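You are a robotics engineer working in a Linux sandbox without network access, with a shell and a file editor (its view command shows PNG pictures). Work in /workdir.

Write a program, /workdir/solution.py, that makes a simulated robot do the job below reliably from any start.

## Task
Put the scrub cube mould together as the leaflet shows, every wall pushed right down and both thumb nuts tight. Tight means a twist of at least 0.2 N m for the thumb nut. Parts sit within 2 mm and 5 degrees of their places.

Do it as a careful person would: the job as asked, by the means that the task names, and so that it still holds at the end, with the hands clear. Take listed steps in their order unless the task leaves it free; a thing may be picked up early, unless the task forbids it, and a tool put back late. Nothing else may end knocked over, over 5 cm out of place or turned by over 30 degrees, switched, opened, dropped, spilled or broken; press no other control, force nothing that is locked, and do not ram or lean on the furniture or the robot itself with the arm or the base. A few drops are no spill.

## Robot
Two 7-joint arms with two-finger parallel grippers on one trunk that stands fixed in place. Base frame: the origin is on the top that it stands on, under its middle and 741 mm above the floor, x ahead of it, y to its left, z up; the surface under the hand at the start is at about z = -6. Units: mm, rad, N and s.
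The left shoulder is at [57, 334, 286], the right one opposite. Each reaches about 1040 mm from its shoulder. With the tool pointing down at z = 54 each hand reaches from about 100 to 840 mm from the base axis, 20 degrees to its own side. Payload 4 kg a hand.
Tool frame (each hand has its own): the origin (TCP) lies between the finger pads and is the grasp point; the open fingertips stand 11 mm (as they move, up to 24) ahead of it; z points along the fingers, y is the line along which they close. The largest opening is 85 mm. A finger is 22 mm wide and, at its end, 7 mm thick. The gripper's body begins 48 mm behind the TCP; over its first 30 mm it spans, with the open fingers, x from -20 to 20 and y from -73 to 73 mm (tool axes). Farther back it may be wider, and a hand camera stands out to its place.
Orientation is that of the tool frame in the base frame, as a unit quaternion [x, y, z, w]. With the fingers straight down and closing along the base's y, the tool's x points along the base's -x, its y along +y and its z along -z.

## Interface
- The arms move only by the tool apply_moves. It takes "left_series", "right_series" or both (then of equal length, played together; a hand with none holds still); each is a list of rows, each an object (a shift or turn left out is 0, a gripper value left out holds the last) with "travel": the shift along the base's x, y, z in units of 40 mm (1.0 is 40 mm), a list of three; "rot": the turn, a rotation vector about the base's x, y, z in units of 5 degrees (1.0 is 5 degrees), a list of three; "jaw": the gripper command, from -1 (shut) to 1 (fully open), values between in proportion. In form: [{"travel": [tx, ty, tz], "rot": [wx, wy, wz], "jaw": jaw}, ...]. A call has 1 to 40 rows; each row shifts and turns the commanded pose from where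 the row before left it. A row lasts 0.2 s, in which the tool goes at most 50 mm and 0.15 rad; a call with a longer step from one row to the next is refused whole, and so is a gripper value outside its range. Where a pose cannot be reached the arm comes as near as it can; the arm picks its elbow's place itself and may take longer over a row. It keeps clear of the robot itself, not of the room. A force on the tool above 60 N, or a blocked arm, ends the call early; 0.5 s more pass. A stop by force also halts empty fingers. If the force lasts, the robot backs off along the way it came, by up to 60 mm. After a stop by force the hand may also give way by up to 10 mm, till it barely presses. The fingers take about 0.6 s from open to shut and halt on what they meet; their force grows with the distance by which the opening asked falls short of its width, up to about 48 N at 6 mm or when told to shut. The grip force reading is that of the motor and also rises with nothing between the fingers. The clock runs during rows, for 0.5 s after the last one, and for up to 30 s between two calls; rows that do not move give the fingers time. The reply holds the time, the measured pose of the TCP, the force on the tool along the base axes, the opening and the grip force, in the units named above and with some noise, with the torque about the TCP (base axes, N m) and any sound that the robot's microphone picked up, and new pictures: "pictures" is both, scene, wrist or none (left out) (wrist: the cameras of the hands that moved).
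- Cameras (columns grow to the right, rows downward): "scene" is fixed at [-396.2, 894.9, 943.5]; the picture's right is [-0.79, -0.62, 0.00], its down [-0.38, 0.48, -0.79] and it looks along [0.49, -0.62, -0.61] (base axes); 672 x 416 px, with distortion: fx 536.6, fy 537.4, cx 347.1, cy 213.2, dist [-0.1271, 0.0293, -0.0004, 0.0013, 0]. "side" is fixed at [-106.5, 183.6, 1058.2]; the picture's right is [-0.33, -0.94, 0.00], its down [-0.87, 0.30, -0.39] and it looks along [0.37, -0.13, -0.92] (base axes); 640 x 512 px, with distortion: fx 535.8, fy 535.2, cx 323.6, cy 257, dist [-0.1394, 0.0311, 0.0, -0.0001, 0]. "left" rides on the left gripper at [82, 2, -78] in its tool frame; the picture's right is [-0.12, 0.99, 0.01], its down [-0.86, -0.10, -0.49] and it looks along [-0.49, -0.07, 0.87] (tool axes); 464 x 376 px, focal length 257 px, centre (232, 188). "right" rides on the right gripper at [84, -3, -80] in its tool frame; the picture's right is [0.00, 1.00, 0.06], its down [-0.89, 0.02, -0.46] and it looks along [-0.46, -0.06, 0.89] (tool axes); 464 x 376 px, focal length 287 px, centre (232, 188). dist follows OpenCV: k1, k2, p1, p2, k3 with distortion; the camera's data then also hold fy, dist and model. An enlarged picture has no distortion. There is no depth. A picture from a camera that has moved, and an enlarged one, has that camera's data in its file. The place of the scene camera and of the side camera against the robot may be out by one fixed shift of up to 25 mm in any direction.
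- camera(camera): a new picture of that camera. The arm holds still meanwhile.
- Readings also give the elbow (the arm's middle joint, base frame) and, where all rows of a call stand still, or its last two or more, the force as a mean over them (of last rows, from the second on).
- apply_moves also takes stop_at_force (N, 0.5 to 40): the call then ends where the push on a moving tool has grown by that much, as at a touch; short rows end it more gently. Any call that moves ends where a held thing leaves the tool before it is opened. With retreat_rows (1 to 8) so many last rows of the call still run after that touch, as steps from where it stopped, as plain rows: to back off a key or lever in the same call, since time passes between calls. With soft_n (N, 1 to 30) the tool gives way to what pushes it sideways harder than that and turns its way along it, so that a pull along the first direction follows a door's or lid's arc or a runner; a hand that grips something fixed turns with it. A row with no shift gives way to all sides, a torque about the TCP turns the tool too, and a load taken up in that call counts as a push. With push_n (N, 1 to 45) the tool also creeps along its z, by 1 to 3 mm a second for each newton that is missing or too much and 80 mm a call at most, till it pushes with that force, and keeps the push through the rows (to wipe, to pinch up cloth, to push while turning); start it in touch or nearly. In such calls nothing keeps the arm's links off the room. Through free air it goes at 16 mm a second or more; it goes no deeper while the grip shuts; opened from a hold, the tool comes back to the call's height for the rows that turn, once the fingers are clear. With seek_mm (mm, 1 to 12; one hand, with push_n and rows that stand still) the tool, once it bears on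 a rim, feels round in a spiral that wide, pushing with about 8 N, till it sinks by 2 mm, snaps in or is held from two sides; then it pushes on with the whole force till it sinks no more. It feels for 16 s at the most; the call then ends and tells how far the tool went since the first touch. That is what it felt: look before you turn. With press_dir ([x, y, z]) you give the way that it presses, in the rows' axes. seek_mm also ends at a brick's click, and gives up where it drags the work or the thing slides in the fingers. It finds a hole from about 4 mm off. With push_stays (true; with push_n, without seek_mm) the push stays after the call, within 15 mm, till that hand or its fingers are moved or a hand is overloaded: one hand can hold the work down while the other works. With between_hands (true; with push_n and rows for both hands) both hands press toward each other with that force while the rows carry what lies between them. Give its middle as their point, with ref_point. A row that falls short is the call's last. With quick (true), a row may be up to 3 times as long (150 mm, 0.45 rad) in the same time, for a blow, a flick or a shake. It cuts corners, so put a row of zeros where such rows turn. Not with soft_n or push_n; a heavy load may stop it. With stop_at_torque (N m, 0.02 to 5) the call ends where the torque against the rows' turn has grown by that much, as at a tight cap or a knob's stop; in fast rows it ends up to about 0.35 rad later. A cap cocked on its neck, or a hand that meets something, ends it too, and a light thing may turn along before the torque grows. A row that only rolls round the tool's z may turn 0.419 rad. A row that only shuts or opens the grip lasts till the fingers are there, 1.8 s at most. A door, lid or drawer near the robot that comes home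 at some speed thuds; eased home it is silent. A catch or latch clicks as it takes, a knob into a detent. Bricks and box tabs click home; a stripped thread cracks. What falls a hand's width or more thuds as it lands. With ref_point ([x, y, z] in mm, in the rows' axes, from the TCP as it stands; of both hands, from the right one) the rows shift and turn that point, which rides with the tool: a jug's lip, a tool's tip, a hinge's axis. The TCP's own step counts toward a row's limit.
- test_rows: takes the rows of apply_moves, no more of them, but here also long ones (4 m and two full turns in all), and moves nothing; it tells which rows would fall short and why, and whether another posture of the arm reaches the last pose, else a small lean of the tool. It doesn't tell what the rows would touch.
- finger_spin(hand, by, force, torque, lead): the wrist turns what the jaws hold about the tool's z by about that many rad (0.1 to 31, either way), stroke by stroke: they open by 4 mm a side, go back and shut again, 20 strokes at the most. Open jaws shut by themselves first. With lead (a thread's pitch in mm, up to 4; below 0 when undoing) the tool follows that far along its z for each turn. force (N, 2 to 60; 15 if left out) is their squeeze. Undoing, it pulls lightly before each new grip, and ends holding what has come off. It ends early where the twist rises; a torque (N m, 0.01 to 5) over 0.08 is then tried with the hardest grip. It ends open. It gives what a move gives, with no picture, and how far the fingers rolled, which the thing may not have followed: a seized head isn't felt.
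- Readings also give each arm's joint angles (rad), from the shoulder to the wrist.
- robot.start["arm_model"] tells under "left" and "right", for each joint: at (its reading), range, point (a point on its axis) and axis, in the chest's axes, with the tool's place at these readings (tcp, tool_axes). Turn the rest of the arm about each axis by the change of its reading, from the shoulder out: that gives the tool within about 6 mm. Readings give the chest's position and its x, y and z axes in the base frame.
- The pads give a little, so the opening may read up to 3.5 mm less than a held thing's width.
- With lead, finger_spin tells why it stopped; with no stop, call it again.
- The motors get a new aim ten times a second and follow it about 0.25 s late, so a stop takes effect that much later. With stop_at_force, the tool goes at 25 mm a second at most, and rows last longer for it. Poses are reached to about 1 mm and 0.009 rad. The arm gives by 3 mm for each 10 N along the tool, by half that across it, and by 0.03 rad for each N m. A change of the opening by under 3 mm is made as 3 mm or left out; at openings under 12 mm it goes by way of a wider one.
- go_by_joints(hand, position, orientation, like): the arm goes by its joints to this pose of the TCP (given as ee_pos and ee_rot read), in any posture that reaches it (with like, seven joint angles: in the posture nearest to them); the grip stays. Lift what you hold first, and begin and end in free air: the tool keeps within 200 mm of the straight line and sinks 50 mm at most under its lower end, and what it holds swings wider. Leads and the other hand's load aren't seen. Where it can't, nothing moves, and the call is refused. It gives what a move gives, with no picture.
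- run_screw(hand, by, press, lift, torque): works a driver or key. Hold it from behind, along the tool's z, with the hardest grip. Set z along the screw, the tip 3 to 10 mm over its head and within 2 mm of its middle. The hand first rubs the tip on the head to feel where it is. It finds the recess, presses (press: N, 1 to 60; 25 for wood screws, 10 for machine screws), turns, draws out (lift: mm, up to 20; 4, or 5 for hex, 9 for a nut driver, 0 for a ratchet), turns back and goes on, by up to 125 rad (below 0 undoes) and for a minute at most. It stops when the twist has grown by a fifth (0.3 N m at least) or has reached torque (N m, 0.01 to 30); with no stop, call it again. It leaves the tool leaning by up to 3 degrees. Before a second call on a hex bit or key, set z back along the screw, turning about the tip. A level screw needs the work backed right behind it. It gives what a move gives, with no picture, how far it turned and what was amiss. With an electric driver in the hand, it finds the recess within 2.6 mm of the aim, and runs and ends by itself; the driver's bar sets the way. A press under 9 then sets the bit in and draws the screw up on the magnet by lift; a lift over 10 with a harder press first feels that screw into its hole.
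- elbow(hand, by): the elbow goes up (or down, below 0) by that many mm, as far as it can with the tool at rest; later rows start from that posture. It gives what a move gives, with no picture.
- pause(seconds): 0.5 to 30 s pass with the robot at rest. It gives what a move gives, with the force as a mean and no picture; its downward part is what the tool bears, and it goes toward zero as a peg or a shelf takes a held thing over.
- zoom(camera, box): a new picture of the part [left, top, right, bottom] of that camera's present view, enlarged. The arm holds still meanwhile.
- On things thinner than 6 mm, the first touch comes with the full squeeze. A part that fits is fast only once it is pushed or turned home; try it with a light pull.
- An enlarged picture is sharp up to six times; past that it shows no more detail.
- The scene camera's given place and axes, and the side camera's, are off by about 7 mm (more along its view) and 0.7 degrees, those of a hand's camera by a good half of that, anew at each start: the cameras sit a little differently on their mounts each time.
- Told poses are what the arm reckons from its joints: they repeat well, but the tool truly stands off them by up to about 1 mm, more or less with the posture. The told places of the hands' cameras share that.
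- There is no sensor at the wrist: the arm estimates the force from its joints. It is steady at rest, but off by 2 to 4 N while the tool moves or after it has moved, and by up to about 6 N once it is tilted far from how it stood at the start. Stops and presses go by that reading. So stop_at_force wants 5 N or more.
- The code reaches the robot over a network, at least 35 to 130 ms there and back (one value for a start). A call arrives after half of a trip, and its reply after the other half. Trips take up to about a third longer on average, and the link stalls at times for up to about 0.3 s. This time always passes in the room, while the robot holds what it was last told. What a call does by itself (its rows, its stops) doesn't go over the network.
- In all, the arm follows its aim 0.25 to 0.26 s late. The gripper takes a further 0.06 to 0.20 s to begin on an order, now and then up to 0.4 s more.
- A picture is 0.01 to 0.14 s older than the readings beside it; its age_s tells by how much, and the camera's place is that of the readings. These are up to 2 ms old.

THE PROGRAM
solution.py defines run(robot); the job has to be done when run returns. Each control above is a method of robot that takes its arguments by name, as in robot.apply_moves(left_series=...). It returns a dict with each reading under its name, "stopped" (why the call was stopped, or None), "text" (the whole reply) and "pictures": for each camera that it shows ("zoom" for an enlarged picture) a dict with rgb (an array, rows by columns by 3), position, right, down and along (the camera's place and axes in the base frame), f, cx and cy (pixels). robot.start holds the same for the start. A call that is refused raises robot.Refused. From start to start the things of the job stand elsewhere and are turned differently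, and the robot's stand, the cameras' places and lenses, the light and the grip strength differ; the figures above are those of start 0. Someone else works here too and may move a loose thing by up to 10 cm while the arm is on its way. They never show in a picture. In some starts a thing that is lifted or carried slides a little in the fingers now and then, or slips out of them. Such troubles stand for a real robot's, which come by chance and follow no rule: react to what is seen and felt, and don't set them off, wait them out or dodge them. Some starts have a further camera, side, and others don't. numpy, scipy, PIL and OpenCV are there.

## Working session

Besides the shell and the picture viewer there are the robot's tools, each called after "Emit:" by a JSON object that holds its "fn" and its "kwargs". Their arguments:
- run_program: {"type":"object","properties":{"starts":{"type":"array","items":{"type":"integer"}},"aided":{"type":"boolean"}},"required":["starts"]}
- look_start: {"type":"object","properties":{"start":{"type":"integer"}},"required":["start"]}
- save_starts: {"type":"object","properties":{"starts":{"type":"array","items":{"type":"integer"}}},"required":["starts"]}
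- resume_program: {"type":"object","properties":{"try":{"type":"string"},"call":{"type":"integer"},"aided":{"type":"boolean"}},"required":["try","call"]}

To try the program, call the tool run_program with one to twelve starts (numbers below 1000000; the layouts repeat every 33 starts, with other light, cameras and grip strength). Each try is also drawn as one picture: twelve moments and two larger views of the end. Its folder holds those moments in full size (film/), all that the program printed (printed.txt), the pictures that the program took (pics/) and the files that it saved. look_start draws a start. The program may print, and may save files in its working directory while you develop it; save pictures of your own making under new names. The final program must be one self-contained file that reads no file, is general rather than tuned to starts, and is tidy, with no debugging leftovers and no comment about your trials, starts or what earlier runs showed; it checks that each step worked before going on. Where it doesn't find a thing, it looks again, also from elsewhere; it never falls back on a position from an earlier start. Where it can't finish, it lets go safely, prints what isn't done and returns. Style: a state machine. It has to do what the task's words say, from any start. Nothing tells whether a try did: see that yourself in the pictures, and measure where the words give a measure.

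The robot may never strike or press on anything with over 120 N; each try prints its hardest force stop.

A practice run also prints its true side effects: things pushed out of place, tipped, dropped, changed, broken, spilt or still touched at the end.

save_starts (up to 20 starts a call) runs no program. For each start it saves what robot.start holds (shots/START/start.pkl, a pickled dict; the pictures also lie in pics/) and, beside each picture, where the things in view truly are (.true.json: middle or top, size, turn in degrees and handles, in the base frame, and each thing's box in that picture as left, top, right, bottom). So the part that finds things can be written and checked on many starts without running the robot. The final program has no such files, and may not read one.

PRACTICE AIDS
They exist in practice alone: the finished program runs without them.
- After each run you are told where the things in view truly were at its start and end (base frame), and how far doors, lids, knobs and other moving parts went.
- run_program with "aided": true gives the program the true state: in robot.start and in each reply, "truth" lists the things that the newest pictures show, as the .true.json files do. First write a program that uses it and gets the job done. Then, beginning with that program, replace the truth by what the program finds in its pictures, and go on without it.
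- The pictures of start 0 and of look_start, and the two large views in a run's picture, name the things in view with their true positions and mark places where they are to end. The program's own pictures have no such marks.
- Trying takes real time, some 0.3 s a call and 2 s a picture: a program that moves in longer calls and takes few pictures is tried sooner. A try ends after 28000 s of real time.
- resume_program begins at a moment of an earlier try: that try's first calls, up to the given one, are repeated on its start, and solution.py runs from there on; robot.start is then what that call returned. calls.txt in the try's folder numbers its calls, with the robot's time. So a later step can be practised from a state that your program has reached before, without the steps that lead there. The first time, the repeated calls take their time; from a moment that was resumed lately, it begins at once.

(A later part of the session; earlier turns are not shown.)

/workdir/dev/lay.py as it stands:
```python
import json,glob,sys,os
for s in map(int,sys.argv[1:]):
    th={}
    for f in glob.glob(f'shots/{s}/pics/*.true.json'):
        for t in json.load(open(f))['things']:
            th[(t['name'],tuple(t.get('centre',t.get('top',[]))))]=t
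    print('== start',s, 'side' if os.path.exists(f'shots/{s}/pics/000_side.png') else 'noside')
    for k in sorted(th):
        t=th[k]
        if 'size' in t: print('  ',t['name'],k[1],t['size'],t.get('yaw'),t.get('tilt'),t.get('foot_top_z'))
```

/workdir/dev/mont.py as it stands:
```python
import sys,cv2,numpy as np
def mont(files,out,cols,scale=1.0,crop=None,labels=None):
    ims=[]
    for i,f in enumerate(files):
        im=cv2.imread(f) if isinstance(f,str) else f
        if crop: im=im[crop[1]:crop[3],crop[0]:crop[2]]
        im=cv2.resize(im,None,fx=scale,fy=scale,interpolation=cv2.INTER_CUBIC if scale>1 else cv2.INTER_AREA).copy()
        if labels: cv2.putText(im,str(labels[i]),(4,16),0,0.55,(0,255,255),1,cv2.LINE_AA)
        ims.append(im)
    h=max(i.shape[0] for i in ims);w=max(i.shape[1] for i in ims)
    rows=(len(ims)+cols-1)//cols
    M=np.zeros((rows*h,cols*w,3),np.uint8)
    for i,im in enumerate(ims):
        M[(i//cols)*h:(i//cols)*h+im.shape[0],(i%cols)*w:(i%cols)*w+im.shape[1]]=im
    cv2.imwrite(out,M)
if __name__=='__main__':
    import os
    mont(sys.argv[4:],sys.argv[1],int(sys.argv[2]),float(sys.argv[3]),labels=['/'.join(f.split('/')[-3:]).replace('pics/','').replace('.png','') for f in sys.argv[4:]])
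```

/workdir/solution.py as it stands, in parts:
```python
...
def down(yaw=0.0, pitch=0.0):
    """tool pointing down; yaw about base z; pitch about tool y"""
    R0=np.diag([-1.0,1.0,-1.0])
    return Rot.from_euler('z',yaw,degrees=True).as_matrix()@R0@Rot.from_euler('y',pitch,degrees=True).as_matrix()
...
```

View /tmp/m.png

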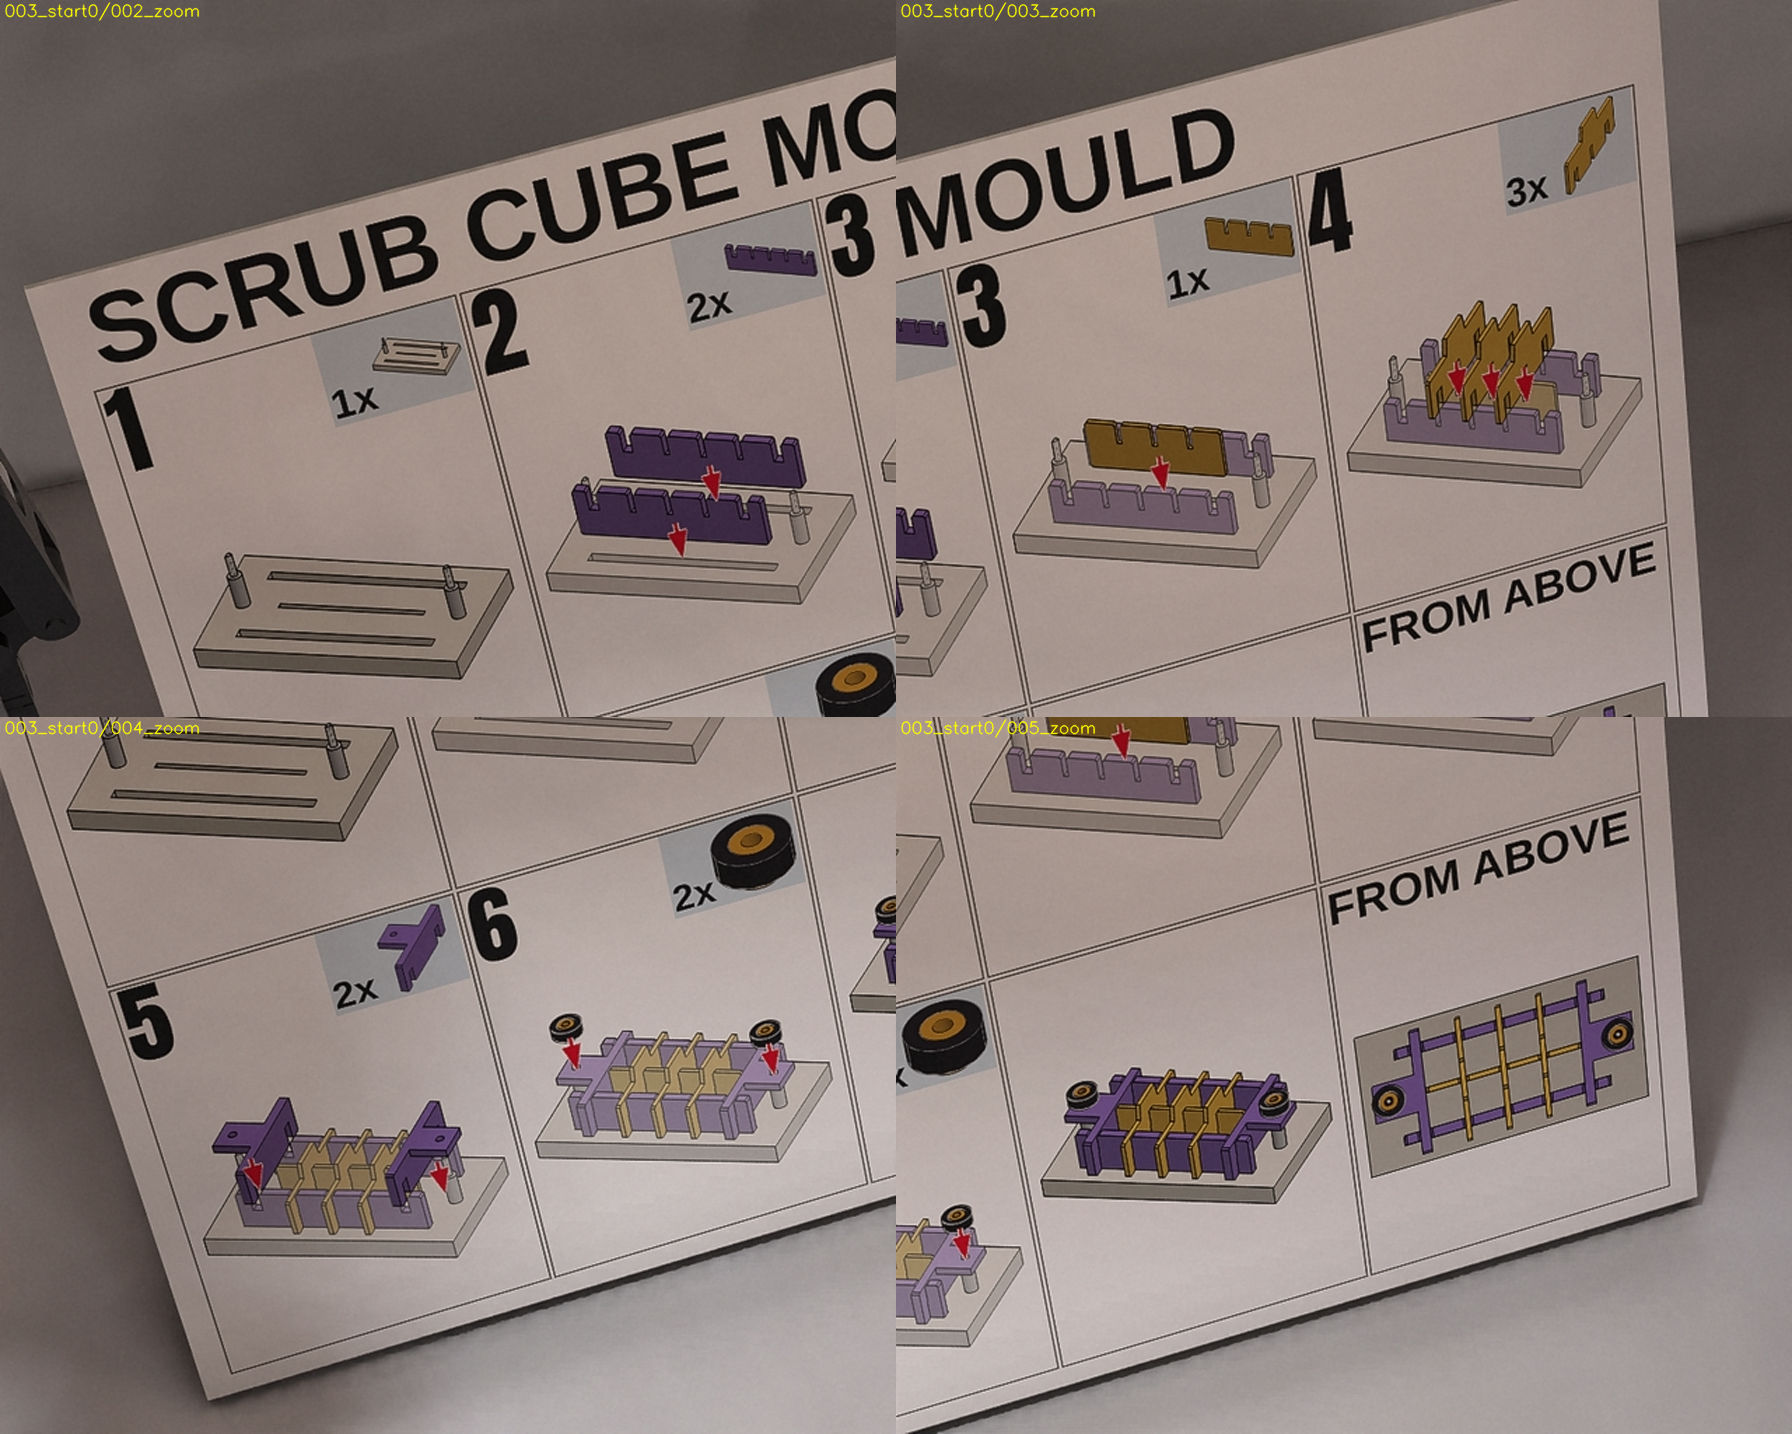

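View /workdir/runs/003_start0/film.png

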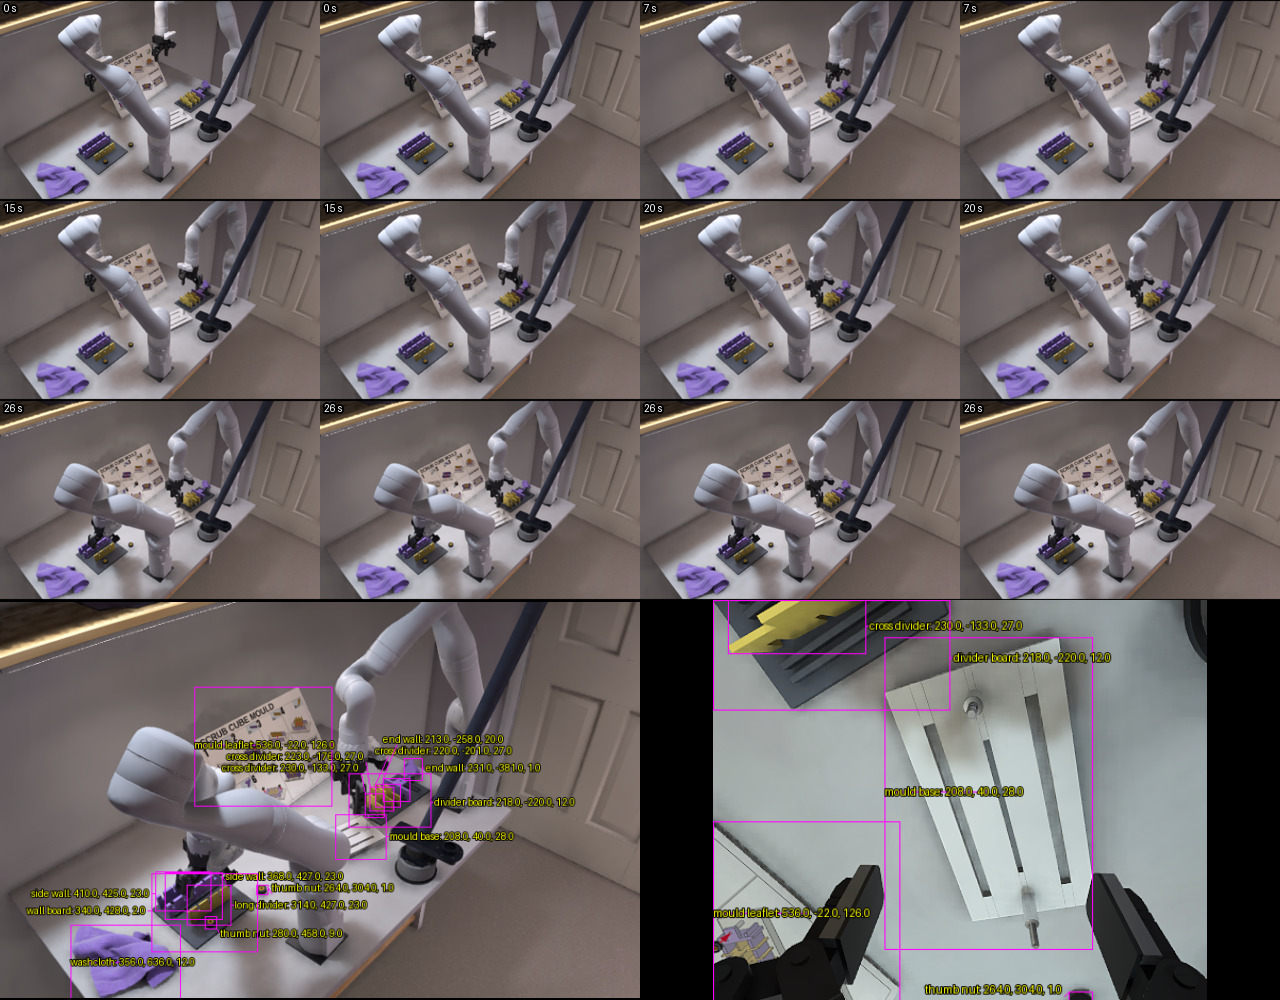

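```bash
cd /workdir; P=runs/003_start0/pics; python3 dev/mont.py /tmp/m.png 2 1.3 $P/006_zoom.png $P/007_zoom.png $P/008_zoom.png; python3 dev/mont.py /tmp/m2.png 3 1.3 $P/011_right.png $P/017_right.png $P/020_right.png $P/022_right.png $P/027_left.png $P/030_left.png
```

```text
(no output)
```

View /tmp/m.png

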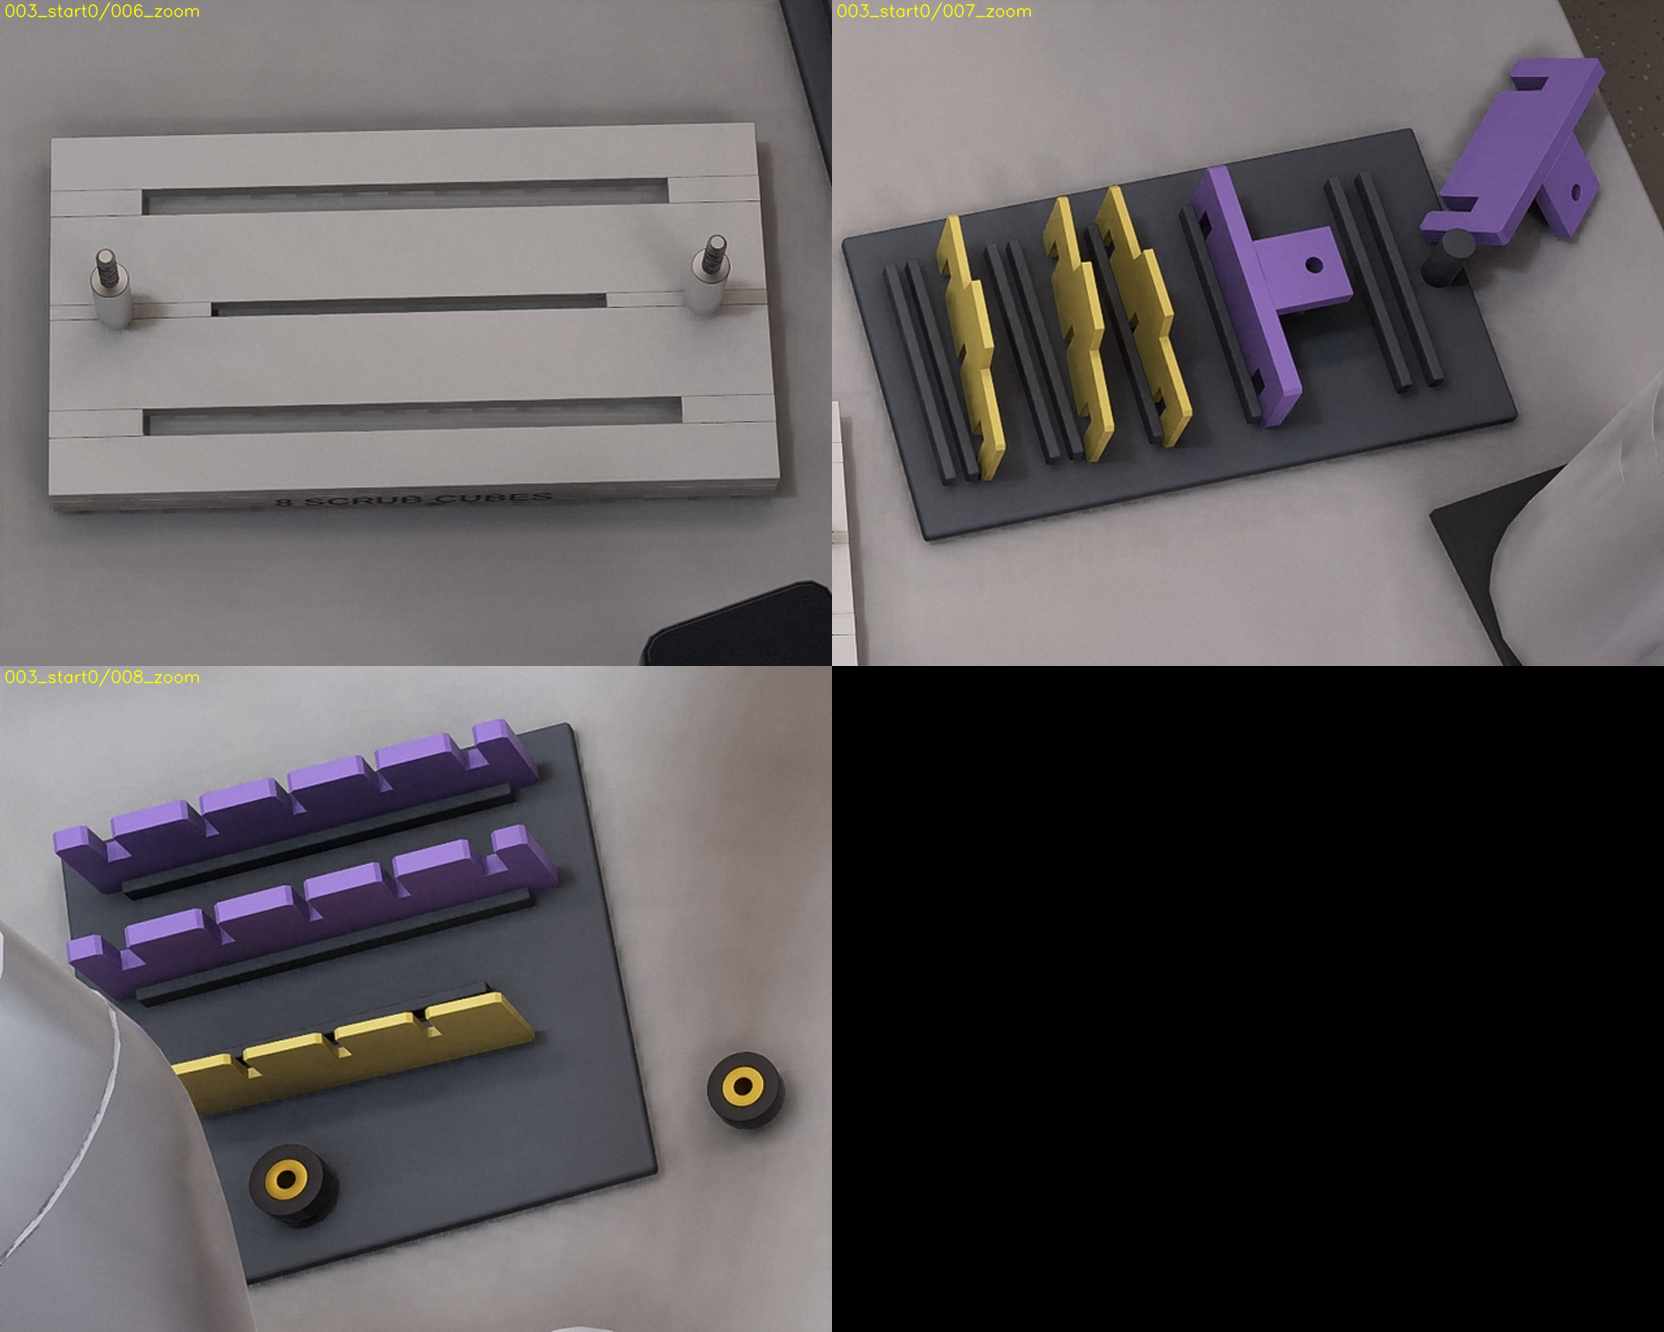

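View /tmp/m2.png

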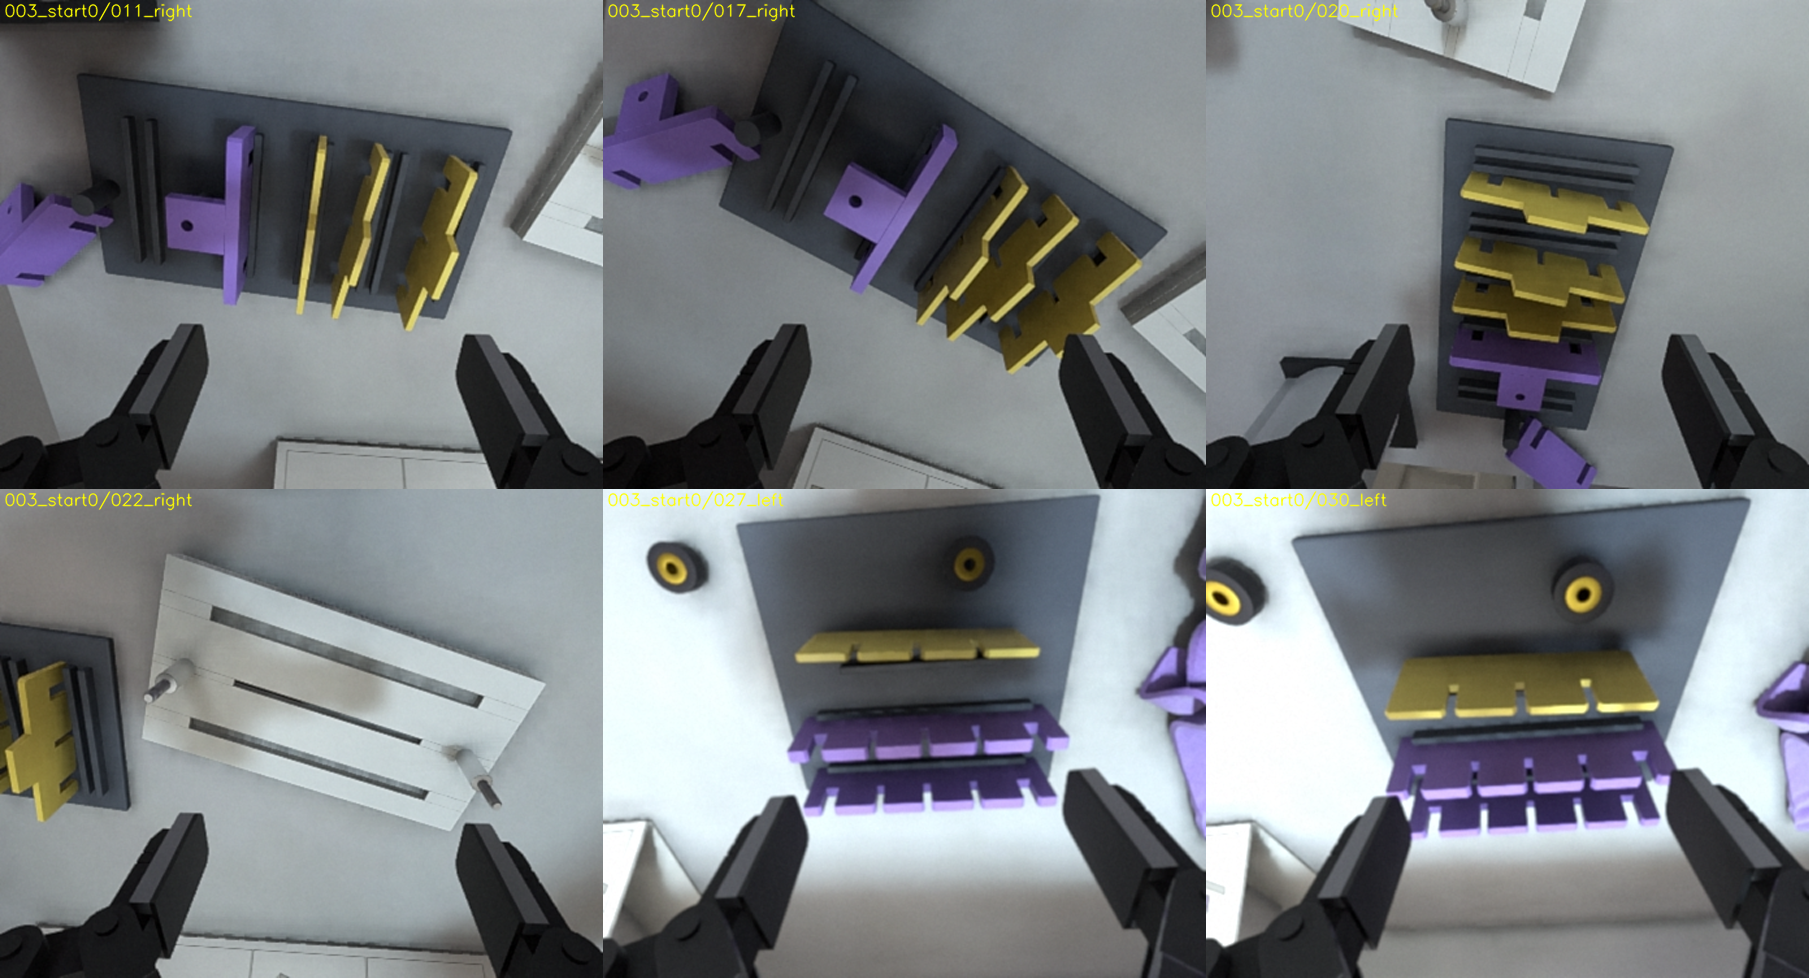

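```bash
cd /workdir
python3 dev/lay.py $(seq 0 32) | grep -E "==|divider \(|side wall" | awk '/==/{s=$3;next}{ if ($(NF-2)!=0) print s,$0}'; python3 dev/lay.py 27 28; python3 - <<'E'
import pickle,numpy as np
from scipy.spatial.transform import Rotation as Rot
np.set_printoptions(precision=3,suppress=True,linewidth=200)
for s in range(0,33):
    d=pickle.load(open(f'shots/{s}/start.pkl','rb'))
    o=f'{s} '
    for h in ('left','right'):
        p=d['pictures'][h]; R=Rot.from_quat(d[h+'_ee_rot']).as_matrix()
        o+=f"| {np.round(d[h+'_ee_pos'])} f{p['f']} {p['rgb'].shape[:2]} {'dist' in p} {np.round(R.T@(p['position']-d[h+'_ee_pos']))} {np.round(R.T@p['along'],2)} "
    if s<12: print(o, d['left_joint angles'])
for s in (0,5):
  d=pickle.load(open(f'shots/{s}/start.pkl','rb'))
  for h in ('left','right'):
    m=d['arm_model'][h]
    P=np.array(m['point']);A=np.array(m['axis']);q=np.array(m['at']);t=np.array(m['tcp']);T=np.array(m['tool_axes']).T
    for i in range(7):
        R=Rot.from_rotvec(-q[i]*A[i]/np.linalg.norm(A[i])).as_matrix()
        P[i+1:]=(P[i+1:]-P[i])@R.T+P[i];A[i+1:]=A[i+1:]@R.T;t=R@(t-P[i])+P[i];T=R@T
    print(np.c_[P,A],t,T.ravel(),d['chest position'])
E
```

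```text
== start 27 side
   cross divider (186.0, -346.0, 26.0) [104.0, 4.0, 55.0] -95.0 0 [-1.0, 54.0]
   cross divider (230.0, -350.0, 26.0) [104.0, 4.0, 55.0] -95.0 0 [-1.0, 54.0]
   cross divider (274.0, -353.0, 26.0) [104.0, 4.0, 55.0] -95.0 0 [-1.0, 54.0]
   divider board (294.0, -355.0, 11.0) [256.0, 138.0, 39.0] -5.0 0 [-9.0, 30.0]
   end wall (243.0, -504.0, -4.0) [104.0, 41.0, 39.0] -127.0 43 [-32.0, 25.0]
   end wall (345.0, -331.0, 15.0) [104.0, 41.0, 39.0] 82.0 13 [-9.0, 39.0]
   long divider (278.0, 320.0, 22.0) [124.0, 4.0, 47.0] 88.0 0 [-1.0, 46.0]
   mould base (201.0, -35.0, 27.0) [226.0, 118.0, 73.0] 8.0 0 [-9.0, 64.0]
   mould leaflet (612.0, -94.0, 124.0) [420.0, 193.0, 265.0] -82.0 0 [-9.0, 256.0]
   side wall (302.0, 318.0, 22.0) [167.0, 8.0, 47.0] 90.0 0 [-1.0, 46.0]
   side wall (367.0, 306.0, 22.0) [167.0, 8.0, 47.0] 88.0 0 [-1.0, 46.0]
   thumb nut (172.0, 217.0, -1.0) [27.0, 27.0, 16.0] 111.0 0 [-9.0, 7.0]
   thumb nut (212.0, 348.0, 7.0) [27.0, 27.0, 16.0] 36.0 0 [-1.0, 15.0]
   wall board (293.0, 320.0, 0.0) [197.0, 187.0, 18.0] -92.0 0 [-9.0, 9.0]
== start 28 side
   cross divider (248.0, -324.0, 37.0) [113.0, 4.0, 60.0] 175.0 0 [8.0, 67.0]
   cross divider (252.0, -276.0, 37.0) [113.0, 4.0, 60.0] 175.0 0 [8.0, 67.0]
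   cross divider (259.0, -240.0, 37.0) [113.0, 4.0, 60.0] 176.0 0 [8.0, 67.0]
   divider board (247.0, -346.0, 20.0) [277.0, 149.0, 43.0] -95.0 0 [-1.0, 42.0]
   end wall (299.0, -484.0, 9.0) [113.0, 45.0, 43.0] 86.0 33 [-21.0, 39.0]
   end wall (337.0, -333.0, 9.0) [113.0, 45.0, 43.0] -92.0 52 [-22.0, 40.0]
   long divider (310.0, 284.0, 33.0) [134.0, 4.0, 51.0] 83.0 0 [8.0, 59.0]
   mould base (247.0, -77.0, 38.0) [245.0, 128.0, 79.0] 152.0 0 [-1.0, 78.0]
   mould leaflet (551.0, -202.0, 132.0) [420.0, 193.0, 265.0] -83.0 0 [-1.0, 264.0]
   side wall (353.0, 270.0, 33.0) [181.0, 9.0, 51.0] 86.0 0 [8.0, 59.0]
   side wall (386.0, 289.0, 33.0) [181.0, 9.0, 51.0] 86.0 0 [8.0, 59.0]
   thumb nut (220.0, 228.0, 16.0) [29.0, 29.0, 17.0] 81.0 0 [8.0, 25.0]
   thumb nut (233.0, 328.0, 16.0) [29.0, 29.0, 17.0] -70.0 0 [8.0, 25.0]
   wall board (307.0, 294.0, 9.0) [213.0, 203.0, 19.0] -94.0 0 [-1.0, 18.0]
0 | [471. 272. 257.] f256.8 (376, 464) False [ 81.   2. -77.] [-0.49 -0.07  0.87] | [ 431. -159.  242.] f287.0 (376, 464) False [ 84.  -4. -80.] [-0.46 -0.06  0.89]  [-0.637, 0.604, -1.258, 1.639, 0.588, 1.335, 2.426]
1 | [460. 289. 262.] f292.2 (376, 464) False [ 80.   1. -78.] [-0.35 -0.03  0.94] | [ 434. -153.  252.] f268.7 (376, 464) False [ 81.  -7. -80.] [-0.42 -0.03  0.9 ]  [-0.293, 0.314, -0.52, 1.679, 0.166, 1.194, 2.875]
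2 | [298. 742. 221.] f263.8 (376, 464) False [ 85.   1. -84.] [-0.5   0.03  0.86] | [454. -71. 221.] f291.7 (376, 464) False [ 79.   1. -83.] [-0.37 -0.    0.93]  [-0.749, 0.487, 0.463, 1.545, -0.23, 1.162, -1.885]
3 | [373. -48. 279.] f263.8 (376, 464) False [ 80.  -5. -79.] [-0.49  0.    0.87] | [ 163. -656.  352.] f292.6 (376, 464) False [ 81.  -0. -78.] [-0.44 -0.02  0.9 ]  [0.874, 0.457, -0.003, 1.354, 0.002, 1.33, 2.264]
4 | [487. 240. 220.] f259.6 (376, 464) False [ 74.   2. -79.] [-0.44 -0.06  0.9 ] | [ 437. -144.  274.] f243.9 (376, 464) False [ 80.  -4. -79.] [-0.39 -0.06  0.92]  [-0.382, 0.548, -0.908, 1.646, 0.463, 1.178, 2.505]
5 | [376.  -4. 226.] f267.1 (376, 464) False [ 80.  -4. -83.] [-0.39  0.02  0.92] | [ 276. -369.  308.] f272.4 (376, 464) False [ 78.  -2. -78.] [-0.47 -0.02  0.88]  [0.864, 0.428, 0.079, 1.581, -0.037, 1.136, 2.365]
6 | [375. -32. 229.] f246.4 (376, 464) False [ 81.   4. -83.] [-0.38  0.06  0.92] | [ 373. -396.  320.] f248.7 (376, 464) False [ 83.   0. -81.] [-0.49 -0.06  0.87]  [0.888, 0.468, 0.058, 1.504, -0.028, 1.171, 2.314]
7 | [447. 108. 268.] f243.8 (376, 464) False [ 78.  -1. -84.] [-0.44  0.06  0.89] | [ 319. -199.  282.] f280.1 (376, 464) False [ 83.  -0. -78.] [-0.41  0.05  0.91]  [0.496, 0.363, -0.03, 1.539, 0.01, 1.241, 2.613]
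8 | [375. -35. 303.] f281.5 (376, 464) False [ 80.  -4. -79.] [-0.38 -0.03  0.93] | [ 406. -532.  275.] f278.6 (376, 464) False [ 75.  -4. -81.] [-0.46 -0.04  0.89]  [0.873, 0.421, 0.026, 1.332, -0.01, 1.388, 2.295]
9 | [454.  70. 245.] f249.6 (376, 464) False [ 76.   7. -78.] [-0.42  0.04  0.91] | [ 412. -355.  324.] f260.8 (376, 464) False [ 80.  -4. -82.] [-0.39  0.01  0.92]  [0.304, 0.476, -0.428, 1.489, 0.204, 1.22, 2.386]
10 | [376.   0. 220.] f237.6 (376, 464) False [ 78.  -2. -79.] [-0.4  -0.06  0.92] | [ 214. -775.  288.] f291.4 (376, 464) False [ 76.   5. -82.] [-0.39 -0.01  0.92]  [0.737, 0.433, -0.098, 1.597, 0.045, 1.115, 2.295]
11 | [501. 212. 214.] f258.3 (376, 464) False [ 79.   5. -83.] [-0.46  0.05  0.88] | [ 338. -166.  277.] f257.6 (376, 464) False [ 77.   1. -79.] [-0.4  -0.03  0.92]  [-0.243, 0.559, -0.787, 1.593, 0.421, 1.164, 2.505]
[[  60.     330.    -128.3      0.       0.      -1.   ]
 [  59.984  335.36     0.      -0.       1.       0.   ]
 [  59.99   341.684  210.399   -0.       0.       1.   ]
 [  59.954  335.312  420.845   -0.       1.       0.   ]
 [  60.007  328.941  629.182    0.      -0.       1.   ]
 [  60.033  328.732  735.193   -0.       1.       0.   ]
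 [  59.994  328.593  902.593   -0.       0.       1.   ]] [  59.948  328.569 1044.693] [-1.  0. -0. -0. -1.  0. -0.  0.  1.] [-0.0, -0.0, 285.6]
[[  60.    -330.    -128.3      0.       0.       1.   ]
 [  60.03  -335.415    0.       0.       1.       0.   ]
 [  59.951 -341.726  210.38     0.      -0.      -1.   ]
 [  59.968 -335.412  420.751    0.       1.      -0.   ]
 [  59.929 -329.013  629.2      0.      -0.      -1.   ]
 [  59.852 -328.771  735.097    0.       1.      -0.   ]
 [  59.922 -328.596  902.597    0.      -0.      -1.   ]] [  59.963 -328.6   1044.697] [-1.  0. -0. -0. -1.  0. -0.  0.  1.] [-0.0, -0.0, 285.6]
[[  60.     330.    -128.3      0.       0.      -1.   ]
 [  60.003  335.391   -0.       0.       1.       0.   ]
 [  59.978  341.797  210.404    0.      -0.       1.   ]
 [  59.998  335.384  420.836    0.       1.       0.   ]
 [  60.051  328.976  629.242    0.      -0.       1.   ]
 [  60.055  328.767  735.163    0.       1.       0.   ]
 [  60.039  328.636  902.663    0.      -0.       1.   ]] [  60.059  328.624 1044.663] [-1. -0.  0.  0. -1. -0.  0. -0.  1.] [0.0, 0.1, 285.8]
[[  60.    -330.    -128.3      0.       0.       1.   ]
 [  60.023 -335.376    0.       0.       1.       0.   ]
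 [  60.04  -341.751  210.449    0.      -0.      -1.   ]
 [  59.986 -335.382  420.824    0.       1.      -0.   ]
 [  60.028 -328.932  629.247    0.      -0.      -1.   ]
 [  59.984 -328.757  735.168    0.       1.      -0.   ]
 [  59.973 -328.604  902.668    0.      -0.      -1.   ]] [  59.997 -328.603 1044.668] [-1. -0. -0.  0. -1.  0. -0.  0.  1.] [0.0, 0.1, 285.8]
```

```bash
cd /workdir; mkdir -p src; cat > src/a_geom.py <<'E'
import cv2
import numpy as np
from scipy.spatial.transform import Rotation

# ---------------------------------------------------------------- geometry

HANDS = ("left", "right")
X, Y, Z = np.eye(3)
rad, deg, norm = np.radians, np.degrees, np.linalg.norm


def unit(v):
    return v / np.maximum(norm(v, axis=-1, keepdims=True), 1e-12)


def turn(vector):
    """Rotation matrices of rotation vectors."""
    return Rotation.from_rotvec(vector).as_matrix()


def turn_of(matrix):
    """Rotation vectors of rotation matrices."""
    return Rotation.from_matrix(matrix).as_rotvec()


def pose(rotation=None, position=(0, 0, 0)):
    result = np.eye(4)
    if rotation is not None:
        result[:3, :3] = rotation
    result[:3, 3] = position
    return result


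def shift(x, y, z):
    return pose(None, (x, y, z))


def spin(axis, degrees):
    return pose(turn(axis * rad(degrees)))


def inv(frame):
    return pose(frame[:3, :3].T, -frame[:3, :3].T @ frame[:3, 3])


def apply(frame, points):
    return np.asarray(points, float) @ frame[:3, :3].T + frame[:3, 3]


def moved(frame, vector):
    """The frame shifted along the base's axes."""
    return pose(frame[:3, :3], frame[:3, 3] + vector)


def gap(a, b):
    """Distance (mm) and angle (degrees) between two frames."""
    return norm(a[:3, 3] - b[:3, 3]), deg(norm(turn_of(a[:3, :3] @ b[:3, :3].T)))


def heading(vector):
    return deg(np.arctan2(vector[1], vector[0]))


def tool_down(position, yaw=0.0, lean=0.0):
    """A tool pose whose camera faces `yaw`; a positive lean makes it look more steeply down."""
    return pose(turn(Z * rad(yaw)) @ np.diag([-1.0, 1.0, -1.0]) @ turn(Y * rad(lean)), position)
E
cat > src/b_kin.py <<'E'
from a_geom import *  # DEV


# -------------------------------------------------------------- kinematics

class Kinematics:
    """Forward and inverse kinematics of one arm, for many postures at once."""

    def __init__(self, model, chest):
        points = np.array(model["point"] + [model["tcp"]], float) + chest
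        axes = unit(np.array(model["axis"], float))
        tool = np.array(model["tool_axes"], float).T
        for i, angle in enumerate(model["at"]):
            back = turn(-angle * axes[i])
            points[i + 1:] = (points[i + 1:] - points[i]) @ back.T + points[i]
            axes[i + 1:] = axes[i + 1:] @ back.T
            tool = back @ tool
        self.points, self.axes, self.tool = points, np.round(axes), np.round(tool)
        self.low, self.high = np.array(model["range"], float).T
        self.shoulder = np.array([points[0, 0], points[0, 1], points[1, 2]])
        self.upper, self.fore, self.hand = np.diff(points[[1, 3, 5, 7], 2])

    def chain(self, q):
        """Joint points with the TCP last, joint axes and tool axes."""
        q = np.atleast_2d(q)
        rotation = np.tile(np.eye(3), (len(q), 1, 1))
        points, axes = [np.tile(self.points[0], (len(q), 1))], []
        for i in range(7):
            axes.append(rotation @ self.axes[i])
            rotation = rotation @ turn(q[:, i, None] * self.axes[i])
            points.append(points[-1] + rotation @ (self.points[i + 1] - self.points[i]))
        return np.stack(points, 1), np.stack(axes, 1), rotation @ self.tool

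    def frames(self, q):
        points, _, rotation = self.chain(q)
        result = np.tile(np.eye(4), (len(points), 1, 1))
        result[:, :3, :3], result[:, :3, 3] = rotation, points[:, 7]
        return result

    def slack(self, q):
        """How far the posture is from its nearest joint limit (rad)."""
        return np.minimum(q - self.low, self.high - q).min(-1)

    def solve(self, frames, swivel=0.0):
        """Elbow-up postures for tool frames, with the elbow swung aside by `swivel` (rad)."""
        frames = np.reshape(frames, (-1, 4, 4))
        reach = frames[:, :3, 3] - self.hand * frames[:, :3, 2] - self.shoulder
        length = norm(reach, axis=1, keepdims=True)
        along = reach / length
        up = unit(Z - along * along[:, 2:])
        swivel = np.reshape(swivel, (-1, 1))
        out = up * np.cos(swivel) + np.cross(along, up) * np.sin(swivel)
        cosine = np.clip((self.upper ** 2 + length ** 2 - self.fore ** 2) / (2 * self.upper * length), -1, 0.9999)
        upper = along * cosine + out * np.sqrt(1 - cosine ** 2)
        fore = unit(reach - self.upper * upper)
        hinge = unit(np.cross(upper, fore))
        first = self._euler(np.stack([np.cross(hinge, upper), hinge, upper], 2))
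        flipped = np.abs(first[:, 2]) > np.pi / 2
        first[flipped] = first[flipped] * [1, -1, 1] - np.sign(first[flipped]) * [np.pi, 0, np.pi]
        forearm = np.stack([np.cross(hinge, fore), hinge, fore], 1)
        last = self._euler(forearm @ frames[:, :3, :3] @ self.tool.T)
        bend = np.arccos(np.clip((upper * fore).sum(1), -1, 1))
        return self.refine(frames, np.c_[first, bend, last] * self.axes.sum(1))

    def refine(self, frames, q, rounds=4):
        """Postures near `q` for the frames, and whether each one reaches its frame."""
        frames, q = np.reshape(frames, (-1, 4, 4)), np.array(np.atleast_2d(q), float)
        for step in range(rounds + 1):
            points, axes, rotation = self.chain(q)
            error = np.c_[frames[:, :3, 3] - points[:, 7],
                          300 * turn_of(frames[:, :3, :3] @ rotation.transpose(0, 2, 1))]
            if step < rounds:
                columns = np.concatenate([np.cross(axes, points[:, 7:] - points[:, :7]), 300 * axes], 2)
                normal = columns.transpose(0, 2, 1) @ columns + 25 * np.eye(6)
                q += np.clip((columns @ np.linalg.solve(normal, error[..., None]))[..., 0], -0.3, 0.3)
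        return q, (norm(error, axis=1) < 1.0) & (self.slack(q) > 0)

    @staticmethod
    def _euler(m):
        """Angles about z, y and z, the middle one positive."""
        first = np.arctan2(m[:, 1, 2], m[:, 0, 2])
        middle = np.arccos(np.clip(m[:, 2, 2], -1, 1))
        both = np.arctan2(m[:, 1, 0] - m[:, 0, 1], m[:, 0, 0] + m[:, 1, 1])
        return np.c_[first, middle, (both - first + np.pi) % (2 * np.pi) - np.pi]
E
cat > dev/build.py <<'E'
"""build.py [--clean] files...  -> solution.py ; lines ending in '# DEV' always dropped, '# DBG' dropped with --clean"""
import sys,re,glob
args=sys.argv[1:]
clean='--clean' in args
files=[a for a in args if not a.startswith('--')] or sorted(glob.glob('/workdir/src/[a-y]_*.py'))
out=[]
for f in files:
    t=''.join(l for l in open(f) if not l.rstrip().endswith('# DEV') and not (clean and l.rstrip().endswith('# DBG')))
    out.append(t.strip('\n'))
open('/workdir/solution.py','w').write('\n\n\n'.join(out)+'\n')
compile(open('/workdir/solution.py').read(),'solution.py','exec')
E
cat > dev/x_base.py <<'E'
import pickle, time
np.set_printoptions(precision=2,suppress=True,linewidth=200)
class B:
    def __init__(s,robot):
        s.r=robot; s.last=robot.start; s.n=0
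        s.k={h:Kinematics(robot.start['arm_model'][h],np.array(robot.start['chest position'])) for h in HANDS}
    def T(s,h): return pose(Rotation.from_quat(s.last[h+'_ee_rot']).as_matrix(),s.last[h+'_ee_pos'])
    def rep(s,what,h,T):
        M=s.T(h)
        print(what,h,'t',s.last['clock'],T[:3,3],'err',M[:3,3]-T[:3,3],deg(turn_of(M[:3,:3]@T[:3,:3].T)),s.last['stopped'],s.last[h+'_force'],s.last[h+'_gripper_width'])
    def joints(s,h,T,sw=0.0):
        q,ok=s.k[h].solve(T,sw)
        t=time.time()
        try: s.last=s.r.go_by_joints(hand=h,position=T[:3,3].tolist(),orientation=Rotation.from_matrix(T[:3,:3]).as_quat().tolist(),like=q[0].tolist())
        except s.r.Refused as e:
            print('refused',e,q,ok); return False
        s.rep('joints',h,T); print('   dq',np.array(s.last[h+'_joint angles'])-q[0],q[0],ok,round(time.time()-t,1)); return True
    def go(s,h,T,step=45,jaw=None,still=0,**k):
        M=s.T(h); d=T[:3,3]-M[:3,3]; w=turn_of(T[:3,:3]@M[:3,:3].T)
        n=max(1,int(np.ceil(max(norm(d)/step,norm(w)/0.14))))
        rows=[{'travel':list(d/n/40),'rot':list(deg(w)/n/5)} for _ in range(n)]+[{'travel':[0,0,0]}]*still
        if jaw is not None: rows[0]['jaw']=jaw/42.5-1
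        s.last=s.r.apply_moves(**{h+'_series':rows},**k); s.rep('go',h,T)
    def zoom(s,h,box,tag=''):
        r=s.r.camera(camera=h) if box is None else s.r.zoom(camera=h,box=[int(v) for v in box])
        p=list(r['pictures'].values())[0]
        pickle.dump(dict(pic=p,hand=h,last={k:v for k,v in s.last.items() if k!='pictures'},truth=r.get('truth')),open(f'r{s.n:03d}_{tag}.pkl','wb')); s.n+=1
        return p
    def look(s,h,c,radius,tag):
        p0=s.r.start['pictures'][h]
        T0=pose(Rotation.from_quat(s.r.start[h+'_ee_rot']).as_matrix(),s.r.start[h+'_ee_pos'])
        C=s.T(h)@inv(T0)@pose(np.c_[p0['right'],p0['down'],p0['along']],p0['position'])
        v=apply(inv(C),c); u=v[:2]/v[2]*p0['f']+[232,188]; r=max(32,min(188,radius*p0['f']/v[2]))
        hw=r*464/376; u=np.clip(u,[hw,r],[464-hw,376-r])
        return s.zoom(h,[u[0]-hw,u[1]-r,u[0]+hw,u[1]+r],tag)
E
cat > dev/x1.py <<'E'
def run(robot):
    b=B(robot)
    b.go('left',tool_down([350,450,250]))
    b.go('right',tool_down([330,-200,250]))
    def ring(h,c,z,yaws,radius,tag,back=10,lean=0,extra=()):
        for yaw in yaws:
            d=np.array([np.cos(rad(yaw)),np.sin(rad(yaw)),0])
            if b.joints(h,tool_down(np.array([c[0],c[1],z])-back*d,yaw,lean)):
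                b.look(h,c,radius,tag)
                for e,r in extra: b.look(h,e,r,tag)
    ax=np.array([np.cos(rad(72)),np.sin(rad(72)),0])
    ring('right',[208,40,10],110,[-18,-63,-108,-153,162,110],105,'base',extra=[(np.array([208,40,40])+s*87*ax,40) for s in (1,-1)])
    ring('right',[208,40,10],60,[-108],60,'base',back=150,lean=-30)
    b.joints('right',tool_down([300,-100,200],-108))
    b.joints('right',tool_down([300,-600,250],-108))
    ring('left',[389,426,25],110,[-60,-120,180,120,60],85,'side',back=30)
    ring('left',[410,425,25],70,[177],70,'side',back=70,lean=-25)
    b.joints('left',tool_down([400,400,150],90))
    ring('left',[314,427,25],110,[180,-120,-60],60,'long',back=10)
    b.joints('left',tool_down([300,0,200],-90))
    ring('left',[213,-265,20],110,[0,45,83,130,180,-135],55,'end',back=25)
    ring('left',[230,-133,27],110,[-140,-102,-50],55,'cross',back=50)
    b.joints('left',tool_down([330,170,150],90))
    ring('left',[264,304,1],50,[90,180],20,'nut',back=45)
    b.joints('left',tool_down([350,200,100],180))
    for w in (85,60,40,20,12,0):
        b.go('left',b.T('left'),jaw=w,still=4)
        b.zoom('left',None,'fing')
    print(b.last['text'])
E
python3 dev/build.py src/a_geom.py src/b_kin.py dev/x_base.py dev/x1.py; cd src; python3 - <<'E'
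from b_kin import *
import pickle,time
np.set_printoptions(precision=2,suppress=True,linewidth=200)
d=pickle.load(open('../shots/0/start.pkl','rb'))
for h in HANDS:
    k=Kinematics(d['arm_model'][h],np.array(d['chest position']))
    print(k.frames(d[h+'_joint angles'])[0,:3,3],d[h+'_ee_pos'])
    F=np.array([tool_down([208,40,110],y) for y in range(-180,180,60)])
    print(*k.solve(F)); print(*k.solve(F[:2],0.3))
t=time.time();k.solve(np.tile(F,(200,1,1)));print(time.time()-t)
E
```

```text
[471.36 271.5  256.86] [471.0, 271.9, 256.7]
[[ 1.09  0.36  0.    2.18 -0.    0.6  -1.09]
 [ 1.09  0.36  0.    2.18 -0.    0.6  -2.14]
 [ 1.09  0.36  0.    2.18 -0.    0.6   3.09]
 [ 1.09  0.36  0.    2.18 -0.    0.6   2.05]
 [ 1.09  0.36  0.    2.18 -0.    0.6   1.  ]
 [ 1.09  0.36  0.    2.18 -0.    0.6  -0.05]] [ True  True False  True  True  True]
[[ 1.64  0.42  0.71  2.2  -0.44  0.66 -0.61]
 [ 1.64  0.42  0.71  2.2  -0.44  0.66 -1.66]] [ True  True]
[ 431.88 -159.56  242.71] [431.1, -159.4, 242.3]
[[ 1.19  0.48  0.    1.95 -0.    0.71 -1.19]
 [ 1.19  0.48  0.    1.95 -0.    0.71 -0.14]
 [ 1.19  0.48  0.    1.95 -0.    0.71  0.91]
 [ 1.19  0.48  0.    1.95 -0.    0.71  1.95]
 [ 1.19  0.48  0.    1.95 -0.    0.71  3.  ]
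 [ 1.19  0.48  0.    1.95 -0.    0.71 -2.23]] [ True  True  True  True  True  True]
[[ 0.78  0.56 -0.57  1.94  0.42  0.76 -1.6 ]
 [ 0.78  0.56 -0.57  1.94  0.42  0.76 -0.55]] [ True  True]
0.01649618148803711
```

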